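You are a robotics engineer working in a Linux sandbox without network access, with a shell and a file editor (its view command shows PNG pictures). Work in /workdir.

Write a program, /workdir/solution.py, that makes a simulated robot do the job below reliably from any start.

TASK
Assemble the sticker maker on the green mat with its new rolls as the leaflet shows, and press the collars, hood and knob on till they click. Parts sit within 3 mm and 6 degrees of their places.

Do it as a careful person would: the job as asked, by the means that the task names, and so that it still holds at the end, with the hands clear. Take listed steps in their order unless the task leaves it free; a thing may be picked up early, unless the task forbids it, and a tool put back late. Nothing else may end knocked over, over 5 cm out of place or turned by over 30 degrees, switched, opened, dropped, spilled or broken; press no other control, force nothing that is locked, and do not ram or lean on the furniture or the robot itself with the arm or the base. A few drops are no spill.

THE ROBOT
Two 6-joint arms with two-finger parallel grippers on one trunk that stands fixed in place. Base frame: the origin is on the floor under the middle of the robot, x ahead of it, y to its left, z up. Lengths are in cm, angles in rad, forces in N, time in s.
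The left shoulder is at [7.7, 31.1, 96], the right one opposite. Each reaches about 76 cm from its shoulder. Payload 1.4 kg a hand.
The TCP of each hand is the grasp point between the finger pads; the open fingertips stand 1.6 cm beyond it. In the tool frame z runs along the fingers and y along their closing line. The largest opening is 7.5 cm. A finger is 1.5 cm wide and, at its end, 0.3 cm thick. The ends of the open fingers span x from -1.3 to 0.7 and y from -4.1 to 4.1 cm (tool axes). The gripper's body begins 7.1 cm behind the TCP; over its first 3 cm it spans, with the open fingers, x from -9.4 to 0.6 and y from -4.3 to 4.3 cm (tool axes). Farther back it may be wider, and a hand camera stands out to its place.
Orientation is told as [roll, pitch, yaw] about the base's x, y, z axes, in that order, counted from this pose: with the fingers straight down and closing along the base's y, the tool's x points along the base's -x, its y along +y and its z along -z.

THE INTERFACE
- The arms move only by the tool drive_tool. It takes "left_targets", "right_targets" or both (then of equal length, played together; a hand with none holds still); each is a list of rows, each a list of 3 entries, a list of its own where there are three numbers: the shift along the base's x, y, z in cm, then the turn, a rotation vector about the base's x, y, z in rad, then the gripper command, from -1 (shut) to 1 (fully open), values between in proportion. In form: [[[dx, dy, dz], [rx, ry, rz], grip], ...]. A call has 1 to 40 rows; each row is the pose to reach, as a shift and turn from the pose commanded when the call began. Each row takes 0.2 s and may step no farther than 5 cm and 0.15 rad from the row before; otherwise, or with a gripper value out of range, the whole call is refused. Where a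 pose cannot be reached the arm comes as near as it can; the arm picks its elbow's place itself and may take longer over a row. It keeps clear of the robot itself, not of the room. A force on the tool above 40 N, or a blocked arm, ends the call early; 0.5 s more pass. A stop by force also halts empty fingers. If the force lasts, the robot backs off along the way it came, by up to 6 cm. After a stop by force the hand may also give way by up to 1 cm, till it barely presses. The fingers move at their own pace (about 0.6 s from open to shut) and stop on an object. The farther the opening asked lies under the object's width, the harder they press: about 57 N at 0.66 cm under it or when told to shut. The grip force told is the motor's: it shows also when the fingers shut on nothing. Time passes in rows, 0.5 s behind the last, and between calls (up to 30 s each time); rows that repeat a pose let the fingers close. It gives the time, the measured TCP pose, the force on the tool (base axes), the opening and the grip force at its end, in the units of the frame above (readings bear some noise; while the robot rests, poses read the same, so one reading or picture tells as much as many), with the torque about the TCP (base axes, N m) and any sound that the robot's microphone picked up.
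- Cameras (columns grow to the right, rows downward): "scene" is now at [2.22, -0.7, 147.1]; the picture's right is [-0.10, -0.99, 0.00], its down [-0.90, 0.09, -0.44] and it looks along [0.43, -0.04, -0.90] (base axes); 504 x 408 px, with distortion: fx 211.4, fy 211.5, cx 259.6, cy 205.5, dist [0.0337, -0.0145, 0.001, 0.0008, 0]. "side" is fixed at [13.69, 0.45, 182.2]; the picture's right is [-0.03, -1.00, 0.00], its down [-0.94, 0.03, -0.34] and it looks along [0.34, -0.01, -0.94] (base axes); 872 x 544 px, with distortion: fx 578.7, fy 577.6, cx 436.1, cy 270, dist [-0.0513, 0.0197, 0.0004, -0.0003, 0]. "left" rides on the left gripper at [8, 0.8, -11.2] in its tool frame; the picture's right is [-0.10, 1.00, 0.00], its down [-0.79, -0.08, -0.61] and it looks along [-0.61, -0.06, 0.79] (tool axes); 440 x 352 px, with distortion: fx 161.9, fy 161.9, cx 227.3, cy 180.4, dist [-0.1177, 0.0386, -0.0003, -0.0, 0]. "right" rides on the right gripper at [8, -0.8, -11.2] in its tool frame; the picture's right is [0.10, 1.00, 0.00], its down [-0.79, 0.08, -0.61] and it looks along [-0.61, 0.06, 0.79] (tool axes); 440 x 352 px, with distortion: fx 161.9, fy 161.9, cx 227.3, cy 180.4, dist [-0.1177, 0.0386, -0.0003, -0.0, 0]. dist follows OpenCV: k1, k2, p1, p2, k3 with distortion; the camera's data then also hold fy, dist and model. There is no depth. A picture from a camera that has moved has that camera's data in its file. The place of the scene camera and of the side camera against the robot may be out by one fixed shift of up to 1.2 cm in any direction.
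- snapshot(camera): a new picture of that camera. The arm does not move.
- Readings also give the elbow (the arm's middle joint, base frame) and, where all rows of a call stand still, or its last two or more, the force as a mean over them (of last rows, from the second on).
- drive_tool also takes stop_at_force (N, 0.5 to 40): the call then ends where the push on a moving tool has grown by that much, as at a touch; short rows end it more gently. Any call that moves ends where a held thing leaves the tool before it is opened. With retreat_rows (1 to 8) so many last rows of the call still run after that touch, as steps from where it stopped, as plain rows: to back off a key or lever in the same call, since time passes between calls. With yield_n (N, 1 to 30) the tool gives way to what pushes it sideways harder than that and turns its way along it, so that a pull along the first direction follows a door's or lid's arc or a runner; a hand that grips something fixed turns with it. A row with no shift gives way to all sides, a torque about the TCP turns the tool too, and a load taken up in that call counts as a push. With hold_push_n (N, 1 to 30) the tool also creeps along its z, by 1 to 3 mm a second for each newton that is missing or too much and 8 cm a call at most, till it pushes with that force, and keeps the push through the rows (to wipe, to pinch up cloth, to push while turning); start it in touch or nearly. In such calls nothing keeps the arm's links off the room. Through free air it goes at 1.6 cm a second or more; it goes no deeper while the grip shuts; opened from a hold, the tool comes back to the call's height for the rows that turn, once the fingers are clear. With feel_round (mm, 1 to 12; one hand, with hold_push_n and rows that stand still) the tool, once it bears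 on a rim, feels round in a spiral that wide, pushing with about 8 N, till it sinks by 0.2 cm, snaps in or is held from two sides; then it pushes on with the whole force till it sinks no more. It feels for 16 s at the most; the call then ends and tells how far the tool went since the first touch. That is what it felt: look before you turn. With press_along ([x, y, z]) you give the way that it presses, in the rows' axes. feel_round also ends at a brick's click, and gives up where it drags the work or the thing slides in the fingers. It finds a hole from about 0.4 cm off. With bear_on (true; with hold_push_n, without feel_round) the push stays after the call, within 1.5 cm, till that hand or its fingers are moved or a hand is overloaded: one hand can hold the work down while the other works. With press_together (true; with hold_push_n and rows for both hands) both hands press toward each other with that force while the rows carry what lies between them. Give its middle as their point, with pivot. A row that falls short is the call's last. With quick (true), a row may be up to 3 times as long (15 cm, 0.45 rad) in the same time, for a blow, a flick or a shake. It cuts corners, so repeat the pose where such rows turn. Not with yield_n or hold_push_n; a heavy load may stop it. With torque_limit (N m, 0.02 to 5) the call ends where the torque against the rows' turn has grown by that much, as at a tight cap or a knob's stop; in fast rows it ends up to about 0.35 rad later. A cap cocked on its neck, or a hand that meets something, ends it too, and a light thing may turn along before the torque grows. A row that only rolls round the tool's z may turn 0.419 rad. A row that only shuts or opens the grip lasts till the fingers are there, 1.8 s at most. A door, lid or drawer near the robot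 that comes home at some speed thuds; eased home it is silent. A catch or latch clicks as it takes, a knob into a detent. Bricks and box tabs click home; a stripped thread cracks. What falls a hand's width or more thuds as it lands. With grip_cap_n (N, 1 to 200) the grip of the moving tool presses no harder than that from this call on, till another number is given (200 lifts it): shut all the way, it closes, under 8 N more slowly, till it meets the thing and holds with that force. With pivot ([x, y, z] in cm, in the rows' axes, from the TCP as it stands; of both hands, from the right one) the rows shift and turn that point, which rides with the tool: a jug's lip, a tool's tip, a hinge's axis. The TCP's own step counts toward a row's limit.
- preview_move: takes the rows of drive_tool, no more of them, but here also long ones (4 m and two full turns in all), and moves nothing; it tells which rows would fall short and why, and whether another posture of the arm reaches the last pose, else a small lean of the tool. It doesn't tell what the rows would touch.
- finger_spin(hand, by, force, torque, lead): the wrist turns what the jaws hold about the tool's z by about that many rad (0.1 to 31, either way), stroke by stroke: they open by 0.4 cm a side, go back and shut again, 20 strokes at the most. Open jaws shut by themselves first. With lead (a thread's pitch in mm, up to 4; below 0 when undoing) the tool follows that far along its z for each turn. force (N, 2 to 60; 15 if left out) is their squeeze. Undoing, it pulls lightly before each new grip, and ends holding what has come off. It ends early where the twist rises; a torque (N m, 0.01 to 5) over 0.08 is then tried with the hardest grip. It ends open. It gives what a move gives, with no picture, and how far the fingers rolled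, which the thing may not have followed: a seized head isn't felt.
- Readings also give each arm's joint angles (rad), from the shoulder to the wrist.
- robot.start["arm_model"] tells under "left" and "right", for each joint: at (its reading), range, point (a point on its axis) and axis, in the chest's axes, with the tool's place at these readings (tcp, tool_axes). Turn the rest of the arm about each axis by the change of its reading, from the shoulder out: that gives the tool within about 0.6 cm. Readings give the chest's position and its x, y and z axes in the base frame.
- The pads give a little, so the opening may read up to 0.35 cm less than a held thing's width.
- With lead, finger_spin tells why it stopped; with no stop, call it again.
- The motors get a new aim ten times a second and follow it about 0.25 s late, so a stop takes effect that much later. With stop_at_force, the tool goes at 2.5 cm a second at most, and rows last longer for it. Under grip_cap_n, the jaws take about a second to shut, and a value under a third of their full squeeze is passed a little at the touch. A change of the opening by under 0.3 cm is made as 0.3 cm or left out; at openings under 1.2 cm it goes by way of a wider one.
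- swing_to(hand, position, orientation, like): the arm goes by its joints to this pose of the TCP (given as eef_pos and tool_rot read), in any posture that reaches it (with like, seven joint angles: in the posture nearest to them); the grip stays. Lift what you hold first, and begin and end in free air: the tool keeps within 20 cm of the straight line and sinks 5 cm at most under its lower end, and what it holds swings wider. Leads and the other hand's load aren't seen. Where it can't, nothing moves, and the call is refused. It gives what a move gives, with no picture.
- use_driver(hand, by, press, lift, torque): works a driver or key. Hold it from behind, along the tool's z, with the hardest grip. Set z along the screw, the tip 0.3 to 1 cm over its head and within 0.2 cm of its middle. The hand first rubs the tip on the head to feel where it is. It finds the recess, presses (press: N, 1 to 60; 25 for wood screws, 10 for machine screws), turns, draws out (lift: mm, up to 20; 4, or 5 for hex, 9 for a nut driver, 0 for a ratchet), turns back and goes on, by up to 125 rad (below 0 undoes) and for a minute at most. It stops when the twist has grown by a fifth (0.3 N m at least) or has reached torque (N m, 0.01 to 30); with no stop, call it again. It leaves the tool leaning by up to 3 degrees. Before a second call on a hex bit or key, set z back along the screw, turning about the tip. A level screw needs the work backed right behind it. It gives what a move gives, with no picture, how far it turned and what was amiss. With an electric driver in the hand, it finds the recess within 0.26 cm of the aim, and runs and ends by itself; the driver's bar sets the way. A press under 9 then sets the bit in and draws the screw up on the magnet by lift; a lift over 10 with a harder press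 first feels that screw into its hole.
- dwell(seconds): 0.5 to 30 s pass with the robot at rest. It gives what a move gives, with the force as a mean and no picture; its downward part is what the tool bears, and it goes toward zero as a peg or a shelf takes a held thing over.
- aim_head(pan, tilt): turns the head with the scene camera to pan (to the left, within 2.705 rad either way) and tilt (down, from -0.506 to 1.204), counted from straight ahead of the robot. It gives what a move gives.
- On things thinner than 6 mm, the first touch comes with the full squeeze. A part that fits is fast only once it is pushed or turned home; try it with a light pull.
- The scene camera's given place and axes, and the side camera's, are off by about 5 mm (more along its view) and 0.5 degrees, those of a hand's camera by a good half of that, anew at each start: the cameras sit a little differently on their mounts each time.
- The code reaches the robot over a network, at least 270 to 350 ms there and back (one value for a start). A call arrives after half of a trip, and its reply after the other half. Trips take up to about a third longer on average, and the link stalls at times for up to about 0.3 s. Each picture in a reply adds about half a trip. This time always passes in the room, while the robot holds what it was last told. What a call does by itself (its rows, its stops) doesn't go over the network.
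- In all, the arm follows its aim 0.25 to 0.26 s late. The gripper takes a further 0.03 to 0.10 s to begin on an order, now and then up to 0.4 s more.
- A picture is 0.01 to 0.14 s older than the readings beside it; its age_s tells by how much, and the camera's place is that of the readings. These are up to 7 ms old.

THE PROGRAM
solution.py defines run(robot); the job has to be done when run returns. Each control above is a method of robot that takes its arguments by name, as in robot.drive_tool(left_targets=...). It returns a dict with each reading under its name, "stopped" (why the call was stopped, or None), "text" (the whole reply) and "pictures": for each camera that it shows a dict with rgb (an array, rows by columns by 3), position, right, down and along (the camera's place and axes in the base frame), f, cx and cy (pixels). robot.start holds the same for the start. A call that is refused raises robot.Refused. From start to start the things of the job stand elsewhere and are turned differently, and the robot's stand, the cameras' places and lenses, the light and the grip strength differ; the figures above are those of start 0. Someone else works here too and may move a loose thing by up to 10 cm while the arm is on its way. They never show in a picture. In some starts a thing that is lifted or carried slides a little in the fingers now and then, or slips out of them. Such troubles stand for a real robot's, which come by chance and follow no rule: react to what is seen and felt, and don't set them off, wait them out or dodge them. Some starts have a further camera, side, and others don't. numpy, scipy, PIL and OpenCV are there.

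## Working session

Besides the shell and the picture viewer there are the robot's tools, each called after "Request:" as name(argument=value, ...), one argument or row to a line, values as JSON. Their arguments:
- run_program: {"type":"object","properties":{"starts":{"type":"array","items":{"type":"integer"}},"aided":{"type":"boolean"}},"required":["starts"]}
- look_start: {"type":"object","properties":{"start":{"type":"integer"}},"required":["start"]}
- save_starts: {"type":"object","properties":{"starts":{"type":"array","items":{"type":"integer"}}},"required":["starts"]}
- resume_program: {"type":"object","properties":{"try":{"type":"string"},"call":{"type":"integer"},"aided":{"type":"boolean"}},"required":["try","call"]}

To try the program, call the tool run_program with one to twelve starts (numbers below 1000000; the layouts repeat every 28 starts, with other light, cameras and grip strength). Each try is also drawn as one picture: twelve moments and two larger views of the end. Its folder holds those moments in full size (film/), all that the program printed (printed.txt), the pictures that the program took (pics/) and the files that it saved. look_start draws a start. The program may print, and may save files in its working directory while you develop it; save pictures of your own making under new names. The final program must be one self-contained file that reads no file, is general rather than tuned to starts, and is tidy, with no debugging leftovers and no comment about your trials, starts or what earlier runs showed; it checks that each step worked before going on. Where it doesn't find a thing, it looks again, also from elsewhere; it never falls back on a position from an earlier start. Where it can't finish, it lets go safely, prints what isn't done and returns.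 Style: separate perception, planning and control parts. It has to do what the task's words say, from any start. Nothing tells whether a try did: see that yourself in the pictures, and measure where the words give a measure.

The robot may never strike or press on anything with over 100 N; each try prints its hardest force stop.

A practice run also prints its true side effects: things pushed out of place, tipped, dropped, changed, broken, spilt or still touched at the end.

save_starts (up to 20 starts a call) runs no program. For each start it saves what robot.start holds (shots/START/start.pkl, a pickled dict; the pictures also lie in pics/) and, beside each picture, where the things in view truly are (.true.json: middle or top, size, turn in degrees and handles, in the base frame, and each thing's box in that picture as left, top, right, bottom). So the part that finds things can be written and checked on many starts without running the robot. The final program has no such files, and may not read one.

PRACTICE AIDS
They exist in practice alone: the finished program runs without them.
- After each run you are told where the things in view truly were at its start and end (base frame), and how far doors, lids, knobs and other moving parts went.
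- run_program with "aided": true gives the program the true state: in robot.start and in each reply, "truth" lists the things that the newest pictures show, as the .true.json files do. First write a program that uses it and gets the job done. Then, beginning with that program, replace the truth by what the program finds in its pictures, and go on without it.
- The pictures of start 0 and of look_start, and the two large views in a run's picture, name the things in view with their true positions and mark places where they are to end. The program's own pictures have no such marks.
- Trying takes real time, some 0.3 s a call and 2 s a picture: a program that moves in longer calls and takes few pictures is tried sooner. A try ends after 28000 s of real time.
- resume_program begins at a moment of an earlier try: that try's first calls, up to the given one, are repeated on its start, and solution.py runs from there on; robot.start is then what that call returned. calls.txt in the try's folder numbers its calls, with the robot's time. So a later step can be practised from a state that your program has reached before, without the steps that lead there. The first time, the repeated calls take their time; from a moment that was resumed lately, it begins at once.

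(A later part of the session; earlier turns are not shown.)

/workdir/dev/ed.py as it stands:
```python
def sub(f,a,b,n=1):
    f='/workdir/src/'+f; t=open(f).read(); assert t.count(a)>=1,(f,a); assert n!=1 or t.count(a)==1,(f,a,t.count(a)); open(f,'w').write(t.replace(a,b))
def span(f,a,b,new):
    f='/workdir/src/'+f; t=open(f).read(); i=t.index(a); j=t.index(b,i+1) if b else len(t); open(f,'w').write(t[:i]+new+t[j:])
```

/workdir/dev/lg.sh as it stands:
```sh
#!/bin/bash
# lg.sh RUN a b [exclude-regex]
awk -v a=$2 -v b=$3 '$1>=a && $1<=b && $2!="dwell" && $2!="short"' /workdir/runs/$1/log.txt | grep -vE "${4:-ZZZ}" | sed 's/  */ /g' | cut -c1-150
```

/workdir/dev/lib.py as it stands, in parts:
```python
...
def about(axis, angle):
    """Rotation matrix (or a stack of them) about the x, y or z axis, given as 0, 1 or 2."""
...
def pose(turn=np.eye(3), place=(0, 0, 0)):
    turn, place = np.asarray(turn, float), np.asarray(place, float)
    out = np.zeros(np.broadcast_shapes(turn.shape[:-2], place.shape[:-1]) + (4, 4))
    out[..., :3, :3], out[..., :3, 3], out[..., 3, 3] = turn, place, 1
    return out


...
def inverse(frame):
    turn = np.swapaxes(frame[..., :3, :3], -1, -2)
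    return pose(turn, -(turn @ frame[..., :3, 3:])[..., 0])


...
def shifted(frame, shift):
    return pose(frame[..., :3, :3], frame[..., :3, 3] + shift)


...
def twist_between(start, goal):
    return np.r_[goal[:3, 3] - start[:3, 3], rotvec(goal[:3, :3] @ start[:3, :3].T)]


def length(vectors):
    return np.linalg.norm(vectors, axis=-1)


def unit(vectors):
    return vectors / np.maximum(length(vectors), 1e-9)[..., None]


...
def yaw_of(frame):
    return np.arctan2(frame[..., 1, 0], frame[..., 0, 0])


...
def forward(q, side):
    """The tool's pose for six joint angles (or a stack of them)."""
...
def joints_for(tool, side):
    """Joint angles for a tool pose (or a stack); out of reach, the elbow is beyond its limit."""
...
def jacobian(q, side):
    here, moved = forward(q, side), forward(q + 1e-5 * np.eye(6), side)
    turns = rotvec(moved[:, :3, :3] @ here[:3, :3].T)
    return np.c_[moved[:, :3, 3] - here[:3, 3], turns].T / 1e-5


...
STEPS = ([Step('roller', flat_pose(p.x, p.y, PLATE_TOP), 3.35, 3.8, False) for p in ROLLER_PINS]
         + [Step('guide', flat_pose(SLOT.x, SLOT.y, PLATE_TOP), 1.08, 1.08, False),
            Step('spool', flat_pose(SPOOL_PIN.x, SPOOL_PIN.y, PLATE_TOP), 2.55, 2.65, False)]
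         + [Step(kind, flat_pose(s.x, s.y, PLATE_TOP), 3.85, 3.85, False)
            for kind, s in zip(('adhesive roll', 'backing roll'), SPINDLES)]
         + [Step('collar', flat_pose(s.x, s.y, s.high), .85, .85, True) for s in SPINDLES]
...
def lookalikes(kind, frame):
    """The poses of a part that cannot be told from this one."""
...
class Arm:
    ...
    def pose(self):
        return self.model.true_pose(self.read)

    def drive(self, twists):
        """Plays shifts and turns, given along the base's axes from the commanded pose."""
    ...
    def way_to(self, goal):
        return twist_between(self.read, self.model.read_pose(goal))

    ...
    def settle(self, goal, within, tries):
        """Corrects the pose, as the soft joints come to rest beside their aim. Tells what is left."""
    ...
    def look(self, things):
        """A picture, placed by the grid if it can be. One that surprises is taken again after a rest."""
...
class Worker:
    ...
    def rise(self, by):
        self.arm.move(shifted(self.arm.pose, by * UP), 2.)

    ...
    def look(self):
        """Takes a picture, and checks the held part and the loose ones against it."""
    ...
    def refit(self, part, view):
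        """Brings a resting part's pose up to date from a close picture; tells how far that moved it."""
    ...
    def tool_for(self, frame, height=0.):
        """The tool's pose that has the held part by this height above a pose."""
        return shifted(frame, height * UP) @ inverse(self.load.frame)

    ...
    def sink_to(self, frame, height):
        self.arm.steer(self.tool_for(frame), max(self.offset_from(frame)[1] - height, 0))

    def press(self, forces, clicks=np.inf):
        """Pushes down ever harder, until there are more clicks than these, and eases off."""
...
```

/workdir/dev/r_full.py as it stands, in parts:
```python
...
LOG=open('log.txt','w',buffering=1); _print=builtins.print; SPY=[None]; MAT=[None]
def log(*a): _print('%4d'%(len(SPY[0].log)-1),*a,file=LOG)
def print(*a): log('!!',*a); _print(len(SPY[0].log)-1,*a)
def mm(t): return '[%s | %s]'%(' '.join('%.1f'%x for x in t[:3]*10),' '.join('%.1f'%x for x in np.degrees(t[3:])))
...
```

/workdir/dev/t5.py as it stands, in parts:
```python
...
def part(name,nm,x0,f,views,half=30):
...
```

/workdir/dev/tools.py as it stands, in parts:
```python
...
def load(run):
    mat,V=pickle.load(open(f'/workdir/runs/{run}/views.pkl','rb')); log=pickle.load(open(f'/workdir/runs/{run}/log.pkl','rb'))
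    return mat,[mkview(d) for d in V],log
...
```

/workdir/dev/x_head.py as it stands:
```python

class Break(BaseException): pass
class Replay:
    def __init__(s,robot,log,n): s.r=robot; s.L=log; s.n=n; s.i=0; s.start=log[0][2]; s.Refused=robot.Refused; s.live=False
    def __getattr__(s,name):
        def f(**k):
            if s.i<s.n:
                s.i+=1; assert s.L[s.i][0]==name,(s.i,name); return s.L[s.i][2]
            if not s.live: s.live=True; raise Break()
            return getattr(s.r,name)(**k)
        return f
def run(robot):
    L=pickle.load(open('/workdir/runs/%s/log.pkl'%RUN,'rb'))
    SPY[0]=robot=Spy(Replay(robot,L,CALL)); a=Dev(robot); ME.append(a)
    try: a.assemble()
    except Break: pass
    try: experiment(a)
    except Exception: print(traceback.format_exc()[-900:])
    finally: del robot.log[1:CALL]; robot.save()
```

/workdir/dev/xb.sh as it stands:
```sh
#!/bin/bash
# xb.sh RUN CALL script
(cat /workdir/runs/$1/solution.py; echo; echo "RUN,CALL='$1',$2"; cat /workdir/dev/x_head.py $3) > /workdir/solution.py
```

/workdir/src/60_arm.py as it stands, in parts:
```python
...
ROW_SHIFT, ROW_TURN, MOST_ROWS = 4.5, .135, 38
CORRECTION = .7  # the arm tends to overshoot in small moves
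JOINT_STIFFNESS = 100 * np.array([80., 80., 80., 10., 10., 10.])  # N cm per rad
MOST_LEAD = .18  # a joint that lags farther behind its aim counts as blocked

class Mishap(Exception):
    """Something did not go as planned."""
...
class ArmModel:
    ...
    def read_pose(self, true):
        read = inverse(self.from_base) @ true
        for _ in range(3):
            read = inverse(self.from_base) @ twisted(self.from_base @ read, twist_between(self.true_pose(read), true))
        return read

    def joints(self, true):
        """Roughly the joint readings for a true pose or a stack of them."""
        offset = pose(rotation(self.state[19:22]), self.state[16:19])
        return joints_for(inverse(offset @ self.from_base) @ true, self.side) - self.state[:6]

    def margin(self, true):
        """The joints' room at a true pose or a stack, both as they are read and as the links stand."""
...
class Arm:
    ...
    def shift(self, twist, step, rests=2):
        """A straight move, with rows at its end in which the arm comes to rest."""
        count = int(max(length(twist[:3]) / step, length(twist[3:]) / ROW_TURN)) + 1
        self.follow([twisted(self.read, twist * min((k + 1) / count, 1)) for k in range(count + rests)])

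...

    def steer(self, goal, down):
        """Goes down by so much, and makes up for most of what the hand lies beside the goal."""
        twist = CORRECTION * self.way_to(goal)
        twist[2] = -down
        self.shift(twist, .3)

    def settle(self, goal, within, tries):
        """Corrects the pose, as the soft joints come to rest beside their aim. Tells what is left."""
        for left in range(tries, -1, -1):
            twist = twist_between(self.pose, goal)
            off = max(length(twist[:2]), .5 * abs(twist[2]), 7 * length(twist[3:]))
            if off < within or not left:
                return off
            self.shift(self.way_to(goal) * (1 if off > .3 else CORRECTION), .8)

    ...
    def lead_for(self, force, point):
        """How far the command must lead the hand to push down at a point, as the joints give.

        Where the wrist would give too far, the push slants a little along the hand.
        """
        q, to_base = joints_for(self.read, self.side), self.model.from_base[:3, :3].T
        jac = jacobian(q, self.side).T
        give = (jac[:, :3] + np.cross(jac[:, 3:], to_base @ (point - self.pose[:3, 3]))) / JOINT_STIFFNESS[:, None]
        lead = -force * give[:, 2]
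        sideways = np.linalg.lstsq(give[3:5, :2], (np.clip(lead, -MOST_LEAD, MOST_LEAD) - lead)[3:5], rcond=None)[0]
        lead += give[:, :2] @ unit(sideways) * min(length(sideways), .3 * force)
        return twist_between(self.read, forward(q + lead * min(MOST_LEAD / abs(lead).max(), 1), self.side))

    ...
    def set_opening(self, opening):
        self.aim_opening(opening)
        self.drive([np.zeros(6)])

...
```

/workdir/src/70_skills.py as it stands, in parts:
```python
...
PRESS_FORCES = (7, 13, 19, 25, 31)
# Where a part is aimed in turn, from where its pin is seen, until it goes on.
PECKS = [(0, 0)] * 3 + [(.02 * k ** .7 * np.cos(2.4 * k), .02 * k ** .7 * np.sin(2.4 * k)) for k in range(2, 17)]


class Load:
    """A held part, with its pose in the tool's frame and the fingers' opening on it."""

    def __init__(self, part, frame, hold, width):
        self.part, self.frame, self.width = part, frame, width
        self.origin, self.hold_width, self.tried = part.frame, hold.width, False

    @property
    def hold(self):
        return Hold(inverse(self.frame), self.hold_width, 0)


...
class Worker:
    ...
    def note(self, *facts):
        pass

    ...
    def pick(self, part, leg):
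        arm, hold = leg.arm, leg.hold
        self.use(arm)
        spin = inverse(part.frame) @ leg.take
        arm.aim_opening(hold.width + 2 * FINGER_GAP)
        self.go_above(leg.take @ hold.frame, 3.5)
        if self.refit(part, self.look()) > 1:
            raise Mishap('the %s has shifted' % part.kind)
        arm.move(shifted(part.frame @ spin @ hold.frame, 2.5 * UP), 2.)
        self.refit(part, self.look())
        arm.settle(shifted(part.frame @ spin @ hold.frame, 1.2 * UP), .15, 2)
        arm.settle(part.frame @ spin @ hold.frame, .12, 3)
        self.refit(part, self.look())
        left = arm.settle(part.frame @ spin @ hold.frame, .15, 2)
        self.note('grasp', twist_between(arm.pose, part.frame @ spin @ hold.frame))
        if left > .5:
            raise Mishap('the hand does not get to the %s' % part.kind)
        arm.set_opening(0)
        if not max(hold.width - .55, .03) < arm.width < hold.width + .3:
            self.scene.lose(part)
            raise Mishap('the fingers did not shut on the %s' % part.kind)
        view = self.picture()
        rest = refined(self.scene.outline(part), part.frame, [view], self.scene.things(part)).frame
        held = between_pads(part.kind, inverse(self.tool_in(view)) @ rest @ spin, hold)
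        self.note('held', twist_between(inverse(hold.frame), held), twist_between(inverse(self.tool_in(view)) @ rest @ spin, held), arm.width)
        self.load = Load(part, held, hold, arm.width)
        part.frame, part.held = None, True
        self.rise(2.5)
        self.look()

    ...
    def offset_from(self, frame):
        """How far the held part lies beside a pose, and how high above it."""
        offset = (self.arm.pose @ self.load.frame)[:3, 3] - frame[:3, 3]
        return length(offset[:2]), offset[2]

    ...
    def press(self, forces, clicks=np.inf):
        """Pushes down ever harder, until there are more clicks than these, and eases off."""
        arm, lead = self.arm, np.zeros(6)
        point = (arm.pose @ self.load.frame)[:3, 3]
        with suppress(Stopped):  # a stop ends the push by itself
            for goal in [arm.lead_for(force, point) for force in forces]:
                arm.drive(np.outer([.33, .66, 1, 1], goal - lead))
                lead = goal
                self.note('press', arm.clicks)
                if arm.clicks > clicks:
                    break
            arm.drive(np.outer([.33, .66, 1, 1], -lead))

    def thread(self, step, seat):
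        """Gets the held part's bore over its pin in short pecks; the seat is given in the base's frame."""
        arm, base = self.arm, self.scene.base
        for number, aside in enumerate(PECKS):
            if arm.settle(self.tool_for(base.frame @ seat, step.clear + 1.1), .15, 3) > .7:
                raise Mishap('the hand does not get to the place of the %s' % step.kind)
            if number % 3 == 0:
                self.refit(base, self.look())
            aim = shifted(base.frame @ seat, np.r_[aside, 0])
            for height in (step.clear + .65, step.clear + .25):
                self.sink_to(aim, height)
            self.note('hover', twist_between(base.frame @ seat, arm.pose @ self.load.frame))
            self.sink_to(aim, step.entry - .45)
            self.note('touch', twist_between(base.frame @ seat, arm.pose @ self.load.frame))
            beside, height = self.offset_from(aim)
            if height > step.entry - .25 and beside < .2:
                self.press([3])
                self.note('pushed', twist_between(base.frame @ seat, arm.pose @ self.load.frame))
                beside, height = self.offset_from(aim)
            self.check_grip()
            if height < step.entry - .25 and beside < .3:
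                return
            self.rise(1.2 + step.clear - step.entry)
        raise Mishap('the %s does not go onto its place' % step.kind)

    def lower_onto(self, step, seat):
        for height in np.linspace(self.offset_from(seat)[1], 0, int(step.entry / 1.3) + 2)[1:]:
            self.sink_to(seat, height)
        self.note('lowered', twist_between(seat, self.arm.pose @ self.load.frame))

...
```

```bash
cd /workdir/dev; ./lg.sh 032_start0 152 999 "inhand|press|refit" | cut -c5-
```

```text
 plain [-0.6 -0.2 46.2] [-0.1 3. 32.1] [ 0. 1.3 34.1]p[-0.1 2. 33.8] [ 0.8 1.1 34.2]p[ 0.4 2.1 33.7] [-1.2 -0.7 33.9]p[-1.1 0.4 34. ] n
 d10 [-1.3 -3. 40.6] [ 0.2 1.7 34.3]p[-0.9 3. 34. ] [ 1.6 -0.4 34.3]p[ 1.9 -0.1 34.3] [ 0. 0.6 34.3]p[ 0.4 1.2 34.4] [ 0.7 -0.2 34.2]p[ 0.6 0.2 34
 d10t [-0.4 -1.5 40.6] [ 1.5 1.8 34.1] [ 0.8 0.6 33.9]p[ 0.4 1.9 34.6] [-0. -0. 33.8]p[-0.6 0.4 33.6] [-0.7 0.7 33.6]p[-1. 1.6 33.7] n
 plain [-0.9 -2.9 40. ] [ 0.2 1.6 33.4]p[-0.3 2.5 30.2] a
 d10 [-1.5 -2.6 42.2] [ 1.6 2. 34.4] [ 0.3 0.9 34.4]p[-0. 1.1 34.1] [ 2. 0.3 34.2] [ 1.4 0.9 34.7]p[ 0.6 2.2 34.5] n
 d10t [-0.4 -3.2 38.5] [ 1.5 1.6 34.4] [ 0.9 1.6 34.5]p[ 0.5 1.7 34.1] [ 0.2 -0.3 34.4]p[ 0.2 0.1 34.2] [-0.3 0.5 34.1]p[ 0.1 0.8 34. ] n
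 plain [-1.6 -2.3 43.3] [-1.9 1.4 34.3] [ 1.2 1.9 34.1] [ 0.4 0.4 34. ]p[ 2.3 0.5 34.5] [-2.3 -0.2 33.8] n
 d10 [-0.5 -3. 42.2] [-0.3 0.1 34.4]p[ 1.9 0.8 34.2] [-0.6 0.5 34.2]p[ 0.8 1.7 36.4] [-2. 0. 34.1] [ 0.5 0.6 34. ]p[ 0.1 2.2 34.3] n
 d10t [ 1.2 -2.4 42.4] [ 2.5 1.7 34.4] [ 0.8 1. 34.1]p[ 0.6 0.3 34.4] [-0.4 1.5 34. ]p[-0.2 2.5 29.9] c
 plain [ 1. -1.8 45.9] [ 0.2 2.5 33. ] [ 0.1 0.3 34. ]p[ 1. 0. 33.5] [-0.5 0.4 33.9]p[-0.4 1.5 34. ] [-1.5 0.1 33.7]p[ 0. 1. 33.6] n
 d10 [-0.2 -2.6 47.3] [ 1.2 1.2 34.2]p[ 0.7 2.3 34.4] [ 0.5 1.8 32.2]p[ 0.2 1.3 24.6] b
 d10t [ 1.3 -1.7 48. ] [ 0.8 1.3 34. ]p[ 0.5 1.8 34. ] [ 1.6 1.5 34.2] [-1.5 0.8 34.1]p[-0.8 1.3 33.8] [ 0.1 0.7 34.1]p[ 0.6 0.2 34.7] n
 plain [-2.3 -2.1 40.6] [ 1.9 1.9 34.7] [ 0.5 0.8 34.1]p[ 0.3 1.4 34. ] [-0.3 0.8 33.9]p[ 0.6 1.1 34.2] [-1.9 -0.1 34. ]p[-2.3 0.7 33.7] n
 d10 [-1.5 -1.4 41.3] [-0.1 2. 32.8] [ 0.4 2.2 33.2] [ 0.6 0.2 34. ]p[ 1.1 0.7 34. ] [ 0.7 0.1 34.2]p[ 1.6 0.2 34.8] n
 d10t [ 0.1 -2. 44.8] [ 1.7 1.7 34.1] [ 0.5 2.2 33.1] [ 0.2 0.5 33.9]p[ 0.8 -0.1 34. ] [ 0.3 -0.2 33.9]p[ 1.1 -0.1 33.4] n
 plain [-2.2 -2. 41.1] [ 0.3 2.3 33.6] [-0.3 2.3 31.9] [ 0. 0.8 33.9]p[ 0.6 1.2 33.9] [ 0.6 0.8 34. ]p[-1. 2.6 33.3] n
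 d10 [-1.7 -4.3 35.8] [ 1.4 1.7 37.8] [-0.9 0.4 34.1]p[-0.7 0.5 34. ] [ 0.9 1.3 34.3]p[-0.5 2.6 29.8] c
 d10t [ 0.5 -3.5 41.4] [ 1.9 2. 34.3] [ 0.7 2.2 33.7] [ 0.9 0.2 34.3]p[ 0.9 0.8 34.5] [-0. 1. 33.9]p[ 0. 1.8 33.4] n
 plain [ 1. -1.6 47.8] [ 0.3 2.1 33.3] [ 0.3 1. 33.8]p[-0.2 2.3 34.2] [ 0.1 -0.4 33.9]p[-0.5 1.4 34.1] [-0.4 -0.9 33.7]p[ 0. 0.5 34. ] n
 d10 [ 0.4 -1.9 45.2] [ 0.9 2.3 33.5] [-0.1 0.8 34. ]p[-0.1 2.8 34.7] [-0.3 -0.4 34. ]p[-0.3 0.7 34.2] [ 1. -0.2 34. ]p[ 0.8 0.4 34. ] n
 d10t [-1.6 -3.1 37.8] [ 0.8 1. 34.2]p[ 0.7 1.6 33.7] [ 1.3 1.2 34.2]p[ 1.2 2.1 34.8] [ 1.2 0.1 34.1]p[ 1.6 1. 34.9] [-2.5 0.2 33.6] n
 plain [ 0.5 -3. 44.9] [ 0.1 2.4 30.3] 1
 d10 [-0.6 -2.4 42.7] [ 0.2 1.5 33.5]p[-0.3 2. 24.8] a
 d10t [ 1.7 -0.9 51.8]OFF [ 1.2 3.1 33.9] [-1. 0.2 34. ]p[-0.9 0.6 34. ] [ 0.9 1.7 33.9]p[ 0.5 2.5 34. ] [-0.4 -0.3 33.8]p[-0.5 0.4 33.8] n
 plain [-0.8 -2.8 41.2] [-0.2 1.4 34. ]p[-0.1 3. 28.3] a
 d10 [ 0.9 -3.3 47.6] [ 1.1 1.8 34.2] [ 1.1 1.2 34.2]p[ 1.1 1.8 34.4] [-0.4 -1. 34.1]p[-0.7 -0. 34. ] [ 0.9 -0.1 34.1]p[ 1. -0. 33.9] n
 d10t [-1.3 -3.9 36.1] [ 1.6 2.6 35.6] [-0.2 0.1 34.3]p[ 0.4 1. 34.2] [-2.5 -0.3 34. ] [ 1.6 2.3 33.8] n
 plain [-0.3 -2.6 41.9] [ 1.1 1.2 34.2]p[ 1.3 1.3 33.8] [ 1.4 1.4 33.8] [-0.2 1.1 33.8]p[-0.6 1.6 33.7] [ 0.7 -0.5 33.7]p[ 0.4 0.3 33.6] n
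 d10 [-0.4 -2.9 39.7] [ 1.7 1.8 35.4] [-0.3 1. 33.9]p[ 1.4 0.2 34.8] [ 0.2 1.3 34. ]p[-0.2 2.2 34. ] [-1.1 0.6 33.6]p[ 0.1 0.6 34.8] n
 d10t [-1.6 -2.7 38.4] [ 1. 1.7 34.2] [ 0.7 1.9 33.4]p[-0. 2. 31.5] [ 0.4 0.1 34. ]p[ 0.9 0.8 34.6] [ 0.5 0.1 34.1]p[ 0.4 0.2 34.1] n
 !! plain nannnnn1an
 !! d10 nnnbncnann
 !! d10t nncnnnnnnn
```

```bash
cd /workdir/dev; cat > x7.py <<'E'
def experiment(w):
    arm,base=w.arm,w.scene.base; part=w.load.part
    step=min([s for s in STEPS if s.kind==part.kind],key=lambda s:length((base.frame@s.seat)[:2,3]-(arm.pose@w.load.frame)[:2,3]))
    here=arm.pose@w.load.frame; rel=inverse(base.frame)@pose(about(2,yaw_of(here)),(base.frame@step.seat)[:3,3])
    if part.kind in('guide','hood'): rel=inverse(base.frame)@min(lookalikes(part.kind,base.frame@step.seat),key=lambda f:length(twist_between(f,here)))
    Z=np.array([0,0,1.,0,0,0]); res={}; rng=np.random.default_rng(1)
    def off(): return twist_between(base.frame@rel,arm.pose@w.load.frame)[:3]*10
    def corr(g): c=arm.way_to(w.tool_for(base.frame@rel,off()[2]/10))*g; c[2]=0; return c
    def repeck(it):
        H=step.clear-step.entry+1.2; n=int(H/.15)+1; z=np.r_[H*.6,H,H,np.linspace(H,0,n+1)[1:],0,0]
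        arm.drive(np.outer(z,Z)+np.outer(np.r_[0,0,np.ones(len(z)-2)],corr(.8)))
    def slide(it): arm.drive(np.outer([.25,.5,.75,1,1,1],corr(1.)-.1*Z))
    def dither(it):
        J=jacobian(joints_for(arm.read,arm.side),arm.side); m=12; k=np.arange(m); a=np.r_[.008*(1-k/m)*np.sin(2*np.pi*(k+.5)/4),0,0]
        arm.drive(np.outer(np.minimum(np.arange(1,m+3)/4,1),corr(1.)-.1*Z)+np.outer(a,J@np.array([0,.6,-.9,1,1,1])))
    S={'repeck':repeck,'slide':slide,'dither':dither}
    for rnd in range(N):
      for name,f in S.items():
        arm.settle(w.tool_for(base.frame@rel,step.clear+1.1),.15,3); w.refit(base,w.look())
        for h in (step.clear+.5,step.entry-.45): w.sink_to(base.frame@rel,h)
        txt=name; r='n'; IN=lambda o:o[2]<10*step.entry-2.5
        for it in range(7):
            o=off()
            if IN(o): r=str(it); break
            w.refit(base,v:=w.look()); o=off(); txt+=' %.1f,%.1f,%.1f%s'%(*o,'' if v.on_grid else 'O')
            if length(o[:2])<1.2:
                w.press([4]); o=off(); txt+='p'
                if IN(o): r='abcdefg'[it]; break
                w.refit(base,w.look())
            if o[2]>10*step.entry+2: repeck(it)
            else: f(it)
        LOG.write(' 999 %s => %s\n'%(txt,r)); res.setdefault(name,[]).append(r)
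        w.rise(step.clear+1.2-off()[2]/10)
    for k,v in res.items(): print(k,''.join(v))
N=9
E
./xb.sh 024_start0 151 x7.py
```

```text
(no output)
```

Request:
resume_program(
  try="024_start0",
  call=151,
  aided=true,
)

```text
start 0: the program ran to its end; ended at 991 s after 395 calls; force stops 0; side effects: sm nip1 is still touched; picture: runs/033_start0/film.png
truly, at the start (base frame, cm): sticker maker base middle [62.2, -4.1, 77.8], turned -16.0 degrees; adhesive roll middle [55.5, 19.4, 76.8], turned -180.0 degrees; pinch roller middle [39.9, -4.6, 76.8], turned -124.0 degrees; backing paper roll middle [47.7, 11.1, 76.8], turned -178.0 degrees; pinch roller middle [68.1, 18.9, 76.8], turned 40.0 degrees; take-up spool middle [47.0, 27.4, 78.2], turned -85.0 degrees; exit guide middle [44.5, -8.0, 76.9], turned -90.0 degrees; retaining collar middle [38.3, 25.3, 75.0], turned -49.0 degrees; retaining collar middle [39.5, 14.7, 75.4], turned 162.0 degrees; clear hood middle [61.0, -24.2, 78.5], turned -90.0 degrees; winding knob middle [41.4, -18.8, 75.8], turned -122.0 degrees
truly, at the end (base frame, cm): sticker maker base middle [55.5, -3.4, 77.8], turned -7.0 degrees; adhesive roll middle [55.5, 19.4, 76.8], turned -180.0 degrees; pinch roller middle [56.8, -2.5, 77.8], turned -94.0 degrees; backing paper roll middle [47.7, 11.1, 76.8], turned -178.0 degrees; pinch roller middle [56.5, -4.7, 82.4], turned 47.0 degrees; take-up spool middle [47.0, 27.4, 78.2], turned -85.0 degrees; exit guide middle [44.5, -8.0, 76.9], turned -90.0 degrees; retaining collar middle [38.2, 25.3, 75.0], turned -48.0 degrees; retaining collar middle [39.5, 14.7, 75.4], turned 162.0 degrees; clear hood middle [61.0, -24.2, 78.5], turned -90.0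 degrees; winding knob middle [41.4, -18.8, 75.8], turned -122.0 degrees; green project board middle [55.0, -2.0, 74.9], turned -90.0 degrees; sticker maker leaflet middle [91.9, -1.5, 87.3], turned -84.0 degrees
546 repeck cneccecee
546 slide bb1afcaca
546 dither bcdn2e3ea
```

```bash
cd /workdir/dev; grep '=>' ../runs/033_start0/log.txt | cut -c6-
```

```text
repeck 1.5,-0.8,33.6 1.3,-0.8,33.6 0.3,-0.1,32.9p => c
slide 1.2,0.3,32.9 0.1,0.3,30.8p => b
dither 1.9,0.1,33.7 0.7,0.2,32.6p => b
repeck 0.7,-0.5,33.2p 1.6,-0.2,37.9 0.0,-1.6,35.1 1.2,-1.1,35.9 0.4,-1.2,33.7 1.1,-0.1,34.9p -0.5,0.2,36.8p => n
slide -1.4,-0.8,33.4 0.3,0.1,32.8p => b
dither 0.1,0.1,32.3p 1.8,0.3,35.1 -0.1,0.2,32.1p => c
repeck 1.6,-1.2,34.6 1.2,-1.2,35.1 1.6,-0.8,37.3 -1.2,-2.0,35.2 0.8,0.6,36.2p => e
slide 0.5,-0.2,33.5p => 1
dither 0.4,-1.9,33.6 2.9,-1.3,33.7 2.4,-1.1,33.7 0.2,0.5,33.3p => d
repeck 1.1,2.0,37.5 -0.5,-0.9,33.9p -0.0,-0.4,32.8p => c
slide 0.0,-0.1,31.0p => a
dither 1.7,-0.6,33.6 1.7,-0.3,33.6 1.8,-0.5,33.6 1.9,-0.4,33.7 2.0,-0.4,33.6 2.0,-0.3,33.7 1.8,-0.3,33.8 => n
repeck 1.4,1.1,37.4 -0.8,0.4,35.3p -0.5,-0.4,33.0p => c
slide 1.8,-1.0,33.7 2.0,-1.0,33.7 1.4,-0.7,33.6 1.4,-0.5,33.7 1.3,-0.6,33.7 -0.1,-0.2,32.5p => f
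dither 0.5,-0.4,33.4p 0.6,-0.6,33.1p => 2
repeck 0.6,-1.1,33.5 -0.0,-2.8,33.6 1.8,-1.4,33.6 -1.1,-1.1,33.7 0.5,0.0,32.2p => e
slide 1.3,0.2,34.3 0.5,-0.6,33.3p -0.2,-0.4,33.2p => c
dither 2.3,-0.4,35.8 0.6,-1.2,37.2 0.5,-1.2,36.1 -0.0,-1.3,35.0 1.0,0.5,32.9p => e
repeck 1.3,1.1,34.5 -1.1,0.4,34.8p -1.1,-0.2,34.8p => c
slide 0.4,-0.1,32.4p => a
dither 1.6,-2.3,34.4 1.7,-2.0,33.6 1.4,-0.4,33.5 => 3
repeck 0.7,-0.3,35.6p 1.5,-1.0,35.6 0.6,-1.9,33.7 0.9,-0.9,34.6 -0.1,-0.6,33.5p => e
slide 0.9,1.1,33.3 0.9,1.1,33.1 0.7,0.9,33.0p => c
dither 3.3,-0.5,35.8 1.0,-0.8,35.1 1.1,-1.2,33.6 0.1,-0.2,32.6p -0.1,-0.1,31.5p => e
repeck 0.7,-1.5,33.5 0.7,-1.3,33.6 1.6,-1.0,33.6 1.3,-1.5,34.1 -0.0,0.5,33.2p => e
slide 0.1,0.9,32.9p => a
dither 0.6,-0.3,32.6p => a
```

```bash
cd /workdir/dev; cat ed.py; cat t43.py; python t43.py 024 | cut -c1-170
```

```text
def sub(f,a,b,n=1):
    f='/workdir/src/'+f; t=open(f).read(); assert t.count(a)>=1,(f,a); assert n!=1 or t.count(a)==1,(f,a,t.count(a)); open(f,'w').write(t.replace(a,b))
def span(f,a,b,new):
    f='/workdir/src/'+f; t=open(f).read(); i=t.index(a); j=t.index(b,i+1) if b else len(t); open(f,'w').write(t[:i]+new+t[j:])
from tools import *
import re
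for run in sorted(sum([glob.glob(f'/workdir/runs/{a}_*') for a in sys.argv[1:]],[])):
    log=pickle.load(open(run+'/log.pkl','rb')); kind=None; calls=[]
    for l in open(run+'/log.txt'):
        w=l.split()
        if len(w)>2 and w[1]=='LEG': kind=w[2]
        if len(w)>1 and w[1]=='lowered' and kind in('collar','hood','knob'):
            c=int(w[0]); n,k,r=log[c]; a=[a for a in SIDES if a+'_targets' in k][0]; s=SIDES[a]
            q0=np.delete(r[a+'_joint angles'],2); cmd=pose(Rotation.from_euler('xyz',r[a+'_tool_rot']).as_matrix()@FINGERS_DOWN,r[a+'_eef_pos']); p0=cmd.copy(); o=''
            for j in range(c+1,c+6):
                n,k,r=log[j]
                if n!='drive_tool' or k[a+'_targets'][-1][0][2]>0: break
                t=k[a+'_targets'][-1]; cmd=twisted(cmd,np.r_[t[0],t[1]]); dq=joints_for(cmd,s)-q0
                o+=' F%.0f%s%s'%(r[a+'_wrist_force'][2],'*' if 'snap' in r['text'] else '','B' if r['stopped'] else '')
                if r['stopped']: break
            print(run[-11:],c,kind,'p%.0f'%np.degrees(np.arccos(-p0[2,2])),'h',w[4],o,' dq',dq[1:4],'d %.1f'%length(twist_between(p0,cmd)[:3]))
/024_start0 520 collar p23 h 2.0  F8 F13 F19*  dq [0.12 0.07 0.11] d 10.8
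/024_start0 596 collar p22 h 0.7  F8 F13 F19*  dq [0.12 0.07 0.11] d 10.4
/024_start0 730 hood p47 h 3.6  F4 F11 F16 F-0B  dq [0.17 0.1  0.18] d 16.9
/024_start0 736 hood p47 h 1.1  F10 F14 F-1B  dq [0.13 0.08 0.15] d 13.5
/024_start0 741 hood p46 h 0.0  F7 F14 F19*  dq [0.13 0.08 0.15] d 13.5
/024_start0 868 knob p45 h 6.7  F6 F-0B  dq [0.1  0.06 0.16] d 11.6
/024_start0 872 knob p44 h 1.8  F8 F-0B  dq [0.1  0.06 0.16] d 11.6
/024_start0 876 knob p45 h 2.2  F9 F-1*B  dq [0.1  0.06 0.16] d 11.7
024_start10 340 collar p26 h 1.3  F7 F12 F18 F23*  dq [0.14 0.09 0.16] d 13.0
024_start10 410 collar p22 h 0.8  F7 F13 F18 F24*  dq [0.17 0.09 0.13] d 13.7
024_start10 439 hood p23 h 0.4  F6 F11 F15 F20*  dq [0.16 0.09 0.15] d 13.4
024_start10 481 knob p17 h 0.9  F7 F12 F17*  dq [0.12 0.07 0.05] d 8.6
024_start12 201 collar p11 h 1.3  F8 F12 F18*  dq [0.11 0.06 0.01] d 7.4
024_start12 230 collar p5 h 2.3  F9 F12 F19*  dq [ 0.1   0.05 -0.04] d 5.7
024_start12 260 hood p7 h 1.4  F6 F11 F16 F22*  dq [ 0.14  0.08 -0.02] d 8.9
024_start12 327 knob p11 h 2.1  F7 F14 F18*  dq [0.11 0.06 0.01] d 7.0
024_start13 496 collar p32 h 1.5  F9 F12 F-3*B  dq [0.14 0.08 0.18] d 14.0
024_start13 547 collar p39 h 0.8  F9 F14 F17 F2*B  dq [0.17 0.11 0.18] d 16.6
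024_start13 577 hood p26 h 2.8  F5 F8 F15 F18*  dq [0.17 0.1  0.17] d 14.9
024_start14 271 collar p12 h 1.4  F6 F13 F18*  dq [0.11 0.06 0.02] d 7.8
024_start14 304 collar p23 h 4.5  F7 F13 F17*  dq [0.12 0.07 0.11] d 10.8
024_start14 335 hood p4 h 1.3  F7 F12 F18 F24*  dq [ 0.13  0.07 -0.07] d 7.5
024_start14 365 knob p2 h 2.2  F6 F14 F17*  dq [ 0.1   0.05 -0.05] d 6.2
024_start15 380 collar p16 h 1.8  F8 F13 F18*  dq [0.12 0.06 0.06] d 8.7
024_start15 431 collar p7 h 1.7  F8 F13 F20*  dq [ 0.1   0.05 -0.03] d 6.1
024_start15 460 hood p28 h 2.1  F6 F11 F16*  dq [0.12 0.08 0.12] d 11.1
024_start15 494 knob p18 h 2.0  F5 F11 F17 F22*  dq [0.16 0.09 0.09] d 12.3
/024_start3 255 collar p21 h 1.1  F8 F12 F18*  dq [0.12 0.07 0.1 ] d 10.4
/024_start3 369 collar p39 h 1.5  F9 F14 F21 F26 F2B  dq [0.18 0.11 0.17] d 16.2
/024_start3 376 collar p39 h -1.9  F10 F15 F22 F28 F2B  dq [0.18 0.1  0.17] d 16.2
/024_start3 383 collar p39 h -1.9  F9 F15 F22 F27 F1B  dq [0.18 0.11 0.17] d 16.2
/024_start3 420 collar p16 h 0.1  F7 F14 F19 F25 F26  dq [0.18 0.1  0.08] d 13.4
/024_start3 428 collar p16 h -8.1  F5 F13 F21 F24 F26  dq [0.18 0.1  0.08] d 13.5
/024_start3 436 collar p16 h -8.3  F8 F14 F19 F24 F26  dq [0.18 0.1  0.08] d 13.5
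/024_start3 493 collar p22 h 1.6  F6 F11 F18 F23 F26  dq [0.18 0.1  0.1 ] d 14.0
/024_start3 501 collar p23 h 0.3  F7 F12 F18 F24 F27  dq [0.18 0.1  0.1 ] d 14.1
/024_start3 509 collar p23 h -0.3  F7 F14 F18 F26 F27  dq [0.18 0.1  0.1 ] d 14.1
/024_start3 546 collar p17 h -0.4  F7 F12 F19 F25 F28  dq [0.18 0.09 0.07] d 13.1
/024_start3 554 collar p17 h -0.4  F6 F12 F18 F23 F26  dq [0.18 0.1  0.07] d 13.2
/024_start3 562 collar p17 h -0.2  F8 F14 F20 F25 F27  dq [0.18 0.1  0.06] d 13.2
/024_start3 601 collar p5 h 1.7  F8 F13 F18 F25 F28  dq [0.18 0.09 0.02] d 13.3
/024_start3 609 collar p5 h -0.1  F7 F12 F18 F24 F26  dq [0.18 0.09 0.02] d 13.3
/024_start3 617 collar p5 h 0.8  F8 F14 F19 F25 F29  dq [0.18 0.1  0.02] d 13.3
/024_start3 656 collar p11 h -0.4  F8 F12 F18 F24 F26  dq [0.18 0.1  0.03] d 13.7
/024_start3 664 collar p11 h -0.6  F6 F13 F19 F24 F27  dq [0.18 0.1  0.03] d 13.6
/024_start3 672 collar p10 h 2.4  F6 F12 F18 F23 F29  dq [0.18 0.1  0.03] d 13.6
/024_start6 441 collar p28 h 1.1  F6 F13 F20*  dq [0.13 0.08 0.13] d 12.3
/024_start6 471 collar p22 h 0.8  F8 F14 F19*  dq [0.13 0.07 0.11] d 11.0
/024_start6 633 hood p40 h 3.6  F5 F10 F16 F0*B  dq [0.17 0.1  0.17] d 16.3
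/024_start6 661 knob p13 h 1.8  F8 F14 F19*  dq [0.11 0.06 0.03] d 7.4
```

```bash
cd /workdir/dev; cat > /tmp/e1.py <<'E'
import sys; sys.path.insert(0,'/workdir/dev')
from ed import *
sub('60_arm.py',"MOST_LEAD = .18  # a joint that lags farther behind its aim counts as blocked","MOST_LEAD = np.array([.18] * 3 + [.125] * 3)  # a joint that lags farther behind its aim counts as blocked")
sub('60_arm.py',"min(length(sideways), .3 * force)","min(length(sideways), .35 * force)")
sub('60_arm.py',"lead * min(MOST_LEAD / abs(lead).max(), 1)","lead / max((abs(lead) / MOST_LEAD).max(), 1)")
span('60_arm.py',"    def steer(self","    def settle(self",'''    def steer(self, goal, down, share=CORRECTION):
        """Goes down by so much, and makes up for a share of what the hand lies beside the goal."""
        twist = share * self.way_to(goal)
        twist[2] = -down
        self.shift(twist, max(length(twist[:3]) / 3.5, .01) if down < .35 else .3)

    def lean(self, twist):
        """Changes the command of a hand that bears on something, and so does not follow it."""
        count = int(max(length(twist[:3]) / ROW_SHIFT, length(twist[3:]) / ROW_TURN, 2)) + 1
        self.drive(np.outer(np.minimum(np.arange(1, count + 2) / count, 1), twist))

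''')
sub('70_skills.py',"arm.drive(np.outer([.33, .66, 1, 1], goal - lead))","arm.lean(goal - lead)")
sub('70_skills.py',"arm.drive(np.outer([.33, .66, 1, 1], -lead))","arm.lean(-lead)")
span('70_skills.py',"# Where a part is aimed in turn","\n\nclass Load",'''# Where a part is aimed in turn, from where its pin is seen, until it goes on.
AIMS = [(0, 0, 0)] * 2 + [(.1 * np.cos(2.5 * k), .1 * np.sin(2.5 * k), 0) for k in range(5)]
''')
span('70_skills.py',"    def thread(self","    def lower_onto",'''    def feel_on(self, step, aim):
        """Slides the held part over the tip of its pin till it sinks; tells whether it has.

        The joints have play, so only a picture at the touch tells where the part is.
        """
        base, pressed = self.scene.base, False
        for _ in range(7):
            self.refit(base, self.look())
            beside, height = self.offset_from(base.frame @ aim)
            self.note('touch', twist_between(base.frame @ aim, self.arm.pose @ self.load.frame))
            if height < step.entry - .25:
                return beside < .3
            pressed = beside < .12 and height < step.entry + .2 and not pressed
            if pressed:
                self.press([4])
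            else:
                self.arm.steer(self.tool_for(base.frame @ aim), np.clip(height - step.entry + .1, .1, .3), 1.)
        return False

    def thread(self, step, seat):
        """Gets the held part's bore over its pin; the seat is given in the base's frame."""
        base = self.scene.base
        for aside in AIMS:
            if self.arm.settle(self.tool_for(base.frame @ seat, step.clear + 1.1), .15, 3) > .7:
                raise Mishap('the hand does not get to the place of the %s' % step.kind)
            self.refit(base, self.look())
            aim = shifted(seat, aside)
            for height in (step.clear + .65, step.clear + .25, step.entry - .4):
                self.sink_to(base.frame @ aim, height)
            if self.feel_on(step, aim):
                return
            self.rise(1.5 + step.clear - step.entry)
        raise Mishap('the %s does not go onto its place' % step.kind)

''')
span('70_skills.py',"        self.refit(part, self.look())\n        left = arm.settle","        arm.set_opening(0)\n        if not max",'''        for _ in range(3):
            self.refit(part, self.look())
            seen = arm.settle(part.frame @ spin @ hold.frame, .15, 0)
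            left = arm.settle(part.frame @ spin @ hold.frame, .15, 2)
            if max(seen, left) < .25:
                break
        self.note('grasp', twist_between(arm.pose, part.frame @ spin @ hold.frame))
        if left > .3:
            raise Mishap('the hand does not get to the %s' % part.kind)
''')
E
python /tmp/e1.py; python build.py; cat > x8.py <<'E'
def experiment(w):
    arm=w.arm
    def lead_for(self, force, point, ML, SL):
        q, to_base = joints_for(self.read, self.side), self.model.from_base[:3, :3].T
        jac = jacobian(q, self.side).T
        give = (jac[:, :3] + np.cross(jac[:, 3:], to_base @ (point - self.pose[:3, 3]))) / JOINT_STIFFNESS[:, None]
        lead = -force * give[:, 2]
        sideways = np.linalg.lstsq(give[3:5, :2], (np.clip(lead, -ML, ML) - lead)[3:5], rcond=None)[0]
        lead += give[:, :2] @ unit(sideways) * min(length(sideways), SL * force)
        print(force,lead,sideways)
        return twist_between(self.read, forward(q + lead / max((abs(lead) / ML).max(), 1), self.side))
    for ml,sl in ((.125,.35),(.11,.35),(.14,.35)):
        point=(arm.pose@w.load.frame)[:3,3]; lead=np.zeros(6); P0=arm.pose
        try:
            for goal in [lead_for(arm,f,point,np.array([.18]*3+[ml]*3),sl) for f in PRESS_FORCES]:
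                arm.drive(np.outer([.33,.66,1,1],goal-lead)); lead=goal
                print(ml,arm.clicks,SPY[0].log[-1][2][arm.name+'_wrist_force'],mm(twist_between(P0,arm.pose)))
            arm.drive(np.outer([.2,.4,.6,.8,1,1],-lead))
        except Stopped as e: print(e)
E
./xb.sh 024_start0 868 x8.py
```

```text
2116 lines
```

Request:
resume_program(
  try="024_start0",
  call=868,
  aided=true,
)

```text
start 0: the program ran to its end; ended at 1565 s after 7 calls; force stops 0; side effects: sm knob is still touched; picture: runs/034_start0/film.png
truly, at the start (base frame, cm): sticker maker base middle [62.2, -4.1, 77.8], turned -16.0 degrees; adhesive roll middle [55.5, 19.4, 76.8], turned -180.0 degrees; pinch roller middle [39.9, -4.6, 76.8], turned -124.0 degrees; backing paper roll middle [47.7, 11.1, 76.8], turned -178.0 degrees; pinch roller middle [68.1, 18.9, 76.8], turned 40.0 degrees; take-up spool middle [47.0, 27.4, 78.2], turned -85.0 degrees; exit guide middle [44.5, -8.0, 76.9], turned -90.0 degrees; retaining collar middle [38.3, 25.3, 75.0], turned -49.0 degrees; retaining collar middle [39.5, 14.7, 75.4], turned 162.0 degrees; clear hood middle [61.0, -24.2, 78.5], turned -90.0 degrees; winding knob middle [41.4, -18.8, 75.8], turned -122.0 degrees
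truly, at the end (base frame, cm): sticker maker base middle [57.0, -2.0, 77.8], turned -1.0 degrees; adhesive roll middle [52.0, 1.4, 77.8], turned 163.0 degrees; pinch roller middle [58.1, -1.0, 77.8], turned -90.0 degrees; backing paper roll middle [51.8, -5.2, 77.8], turned 178.0 degrees; pinch roller middle [49.2, -13.9, 76.8], turned -26.0 degrees; take-up spool middle [62.5, 1.3, 79.2], turned -142.0 degrees; exit guide middle [62.1, -3.6, 78.2], turned 179.0 degrees; retaining collar middle [43.3, 6.4, 75.4], turned -156.0 degrees; retaining collar middle [52.0, 1.5, 80.3], turned 157.0 degrees; clear hood middle [56.4, -25.5, 78.5], turned -27.0 degrees; winding knob middle [63.7, 0.1, 83.7], turned -118.0 degrees; green project board middle [55.0, -2.0, 74.9], turned -90.0 degrees; sticker maker leaflet middle [91.9, -1.5, 87.3], turned -84.0 degrees
286 Note: the roller does not go onto its place.
535 The collar is no longer where it was.
535 Note: the collar has been moved.
614 Note: the right hand was stopped (stopped in row 6 (right hand): the held thing left the tool; the commanded pose is now the measured one).
614 Note: the hood slipped out of the fingers.
868 7 [-0.    0.05  0.03  0.09  0.03 -0.  ] [0. 0.]
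868 13 [ 0.    0.1   0.06  0.13  0.05 -0.01] [ 1.39 -0.89]
868 19 [ 0.    0.14  0.07  0.13  0.07 -0.01] [ 4.26 -2.73]
868 25 [ 0.01  0.18  0.09  0.13  0.09 -0.02] [ 7.13 -4.56]
868 31 [ 0.01  0.22  0.11  0.15  0.11 -0.02] [ 9.99 -6.4 ]
869 0.125 1 [-0.3, -0.2, 9.4] [2.7 0.1 2.2 | 0.0 -1.3 -0.1]
870 the left hand was stopped (stopped in row 4 (left hand): the arm was blocked; the commanded pose is now the measured one)
870 7 [-0.    0.05  0.03  0.09  0.03 -0.  ] [0. 0.]
870 13 [ 0.    0.1   0.05  0.11  0.05 -0.01] [ 2.52 -1.66]
870 19 [ 0.01  0.14  0.07  0.11  0.07 -0.01] [ 5.68 -3.75]
870 25 [ 0.01  0.18  0.09  0.15  0.09 -0.02] [ 8.84 -5.83]
870 31 [ 0.01  0.22  0.12  0.19  0.11 -0.02] [11.94 -8.07]
871 0.11 1 [0.6, 0.0, 7.4] [-5.5 4.7 -6.9 | 1.6 2.0 0.4]
872 0.11 1 [-3.0, 1.1, 14.0] [-5.2 3.9 -8.6 | 1.9 2.0 0.7]
873 the left hand was stopped (stopped in row 4 (left hand): the arm was blocked; the commanded pose is now the measured one)
873 7 [ 0.    0.05  0.03  0.09  0.03 -0.  ] [0. 0.]
873 13 [ 0.    0.1   0.06  0.14  0.05 -0.  ] [ 1.31 -0.86]
873 19 [ 0.    0.14  0.08  0.14  0.07 -0.01] [ 4.44 -2.94]
873 25 [ 0.01  0.18  0.09  0.15  0.09 -0.02] [ 7.58 -5.01]
873 31 [ 0.01  0.22  0.12  0.18  0.11 -0.02] [10.72 -7.09]
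874 0.14 1 [-0.3, -0.2, 8.9] [-3.9 3.8 -6.2 | 1.5 1.0 0.5]
875 the left hand was stopped (stopped in row 4 (left hand): the arm was blocked; the commanded pose is now the measured one)
```

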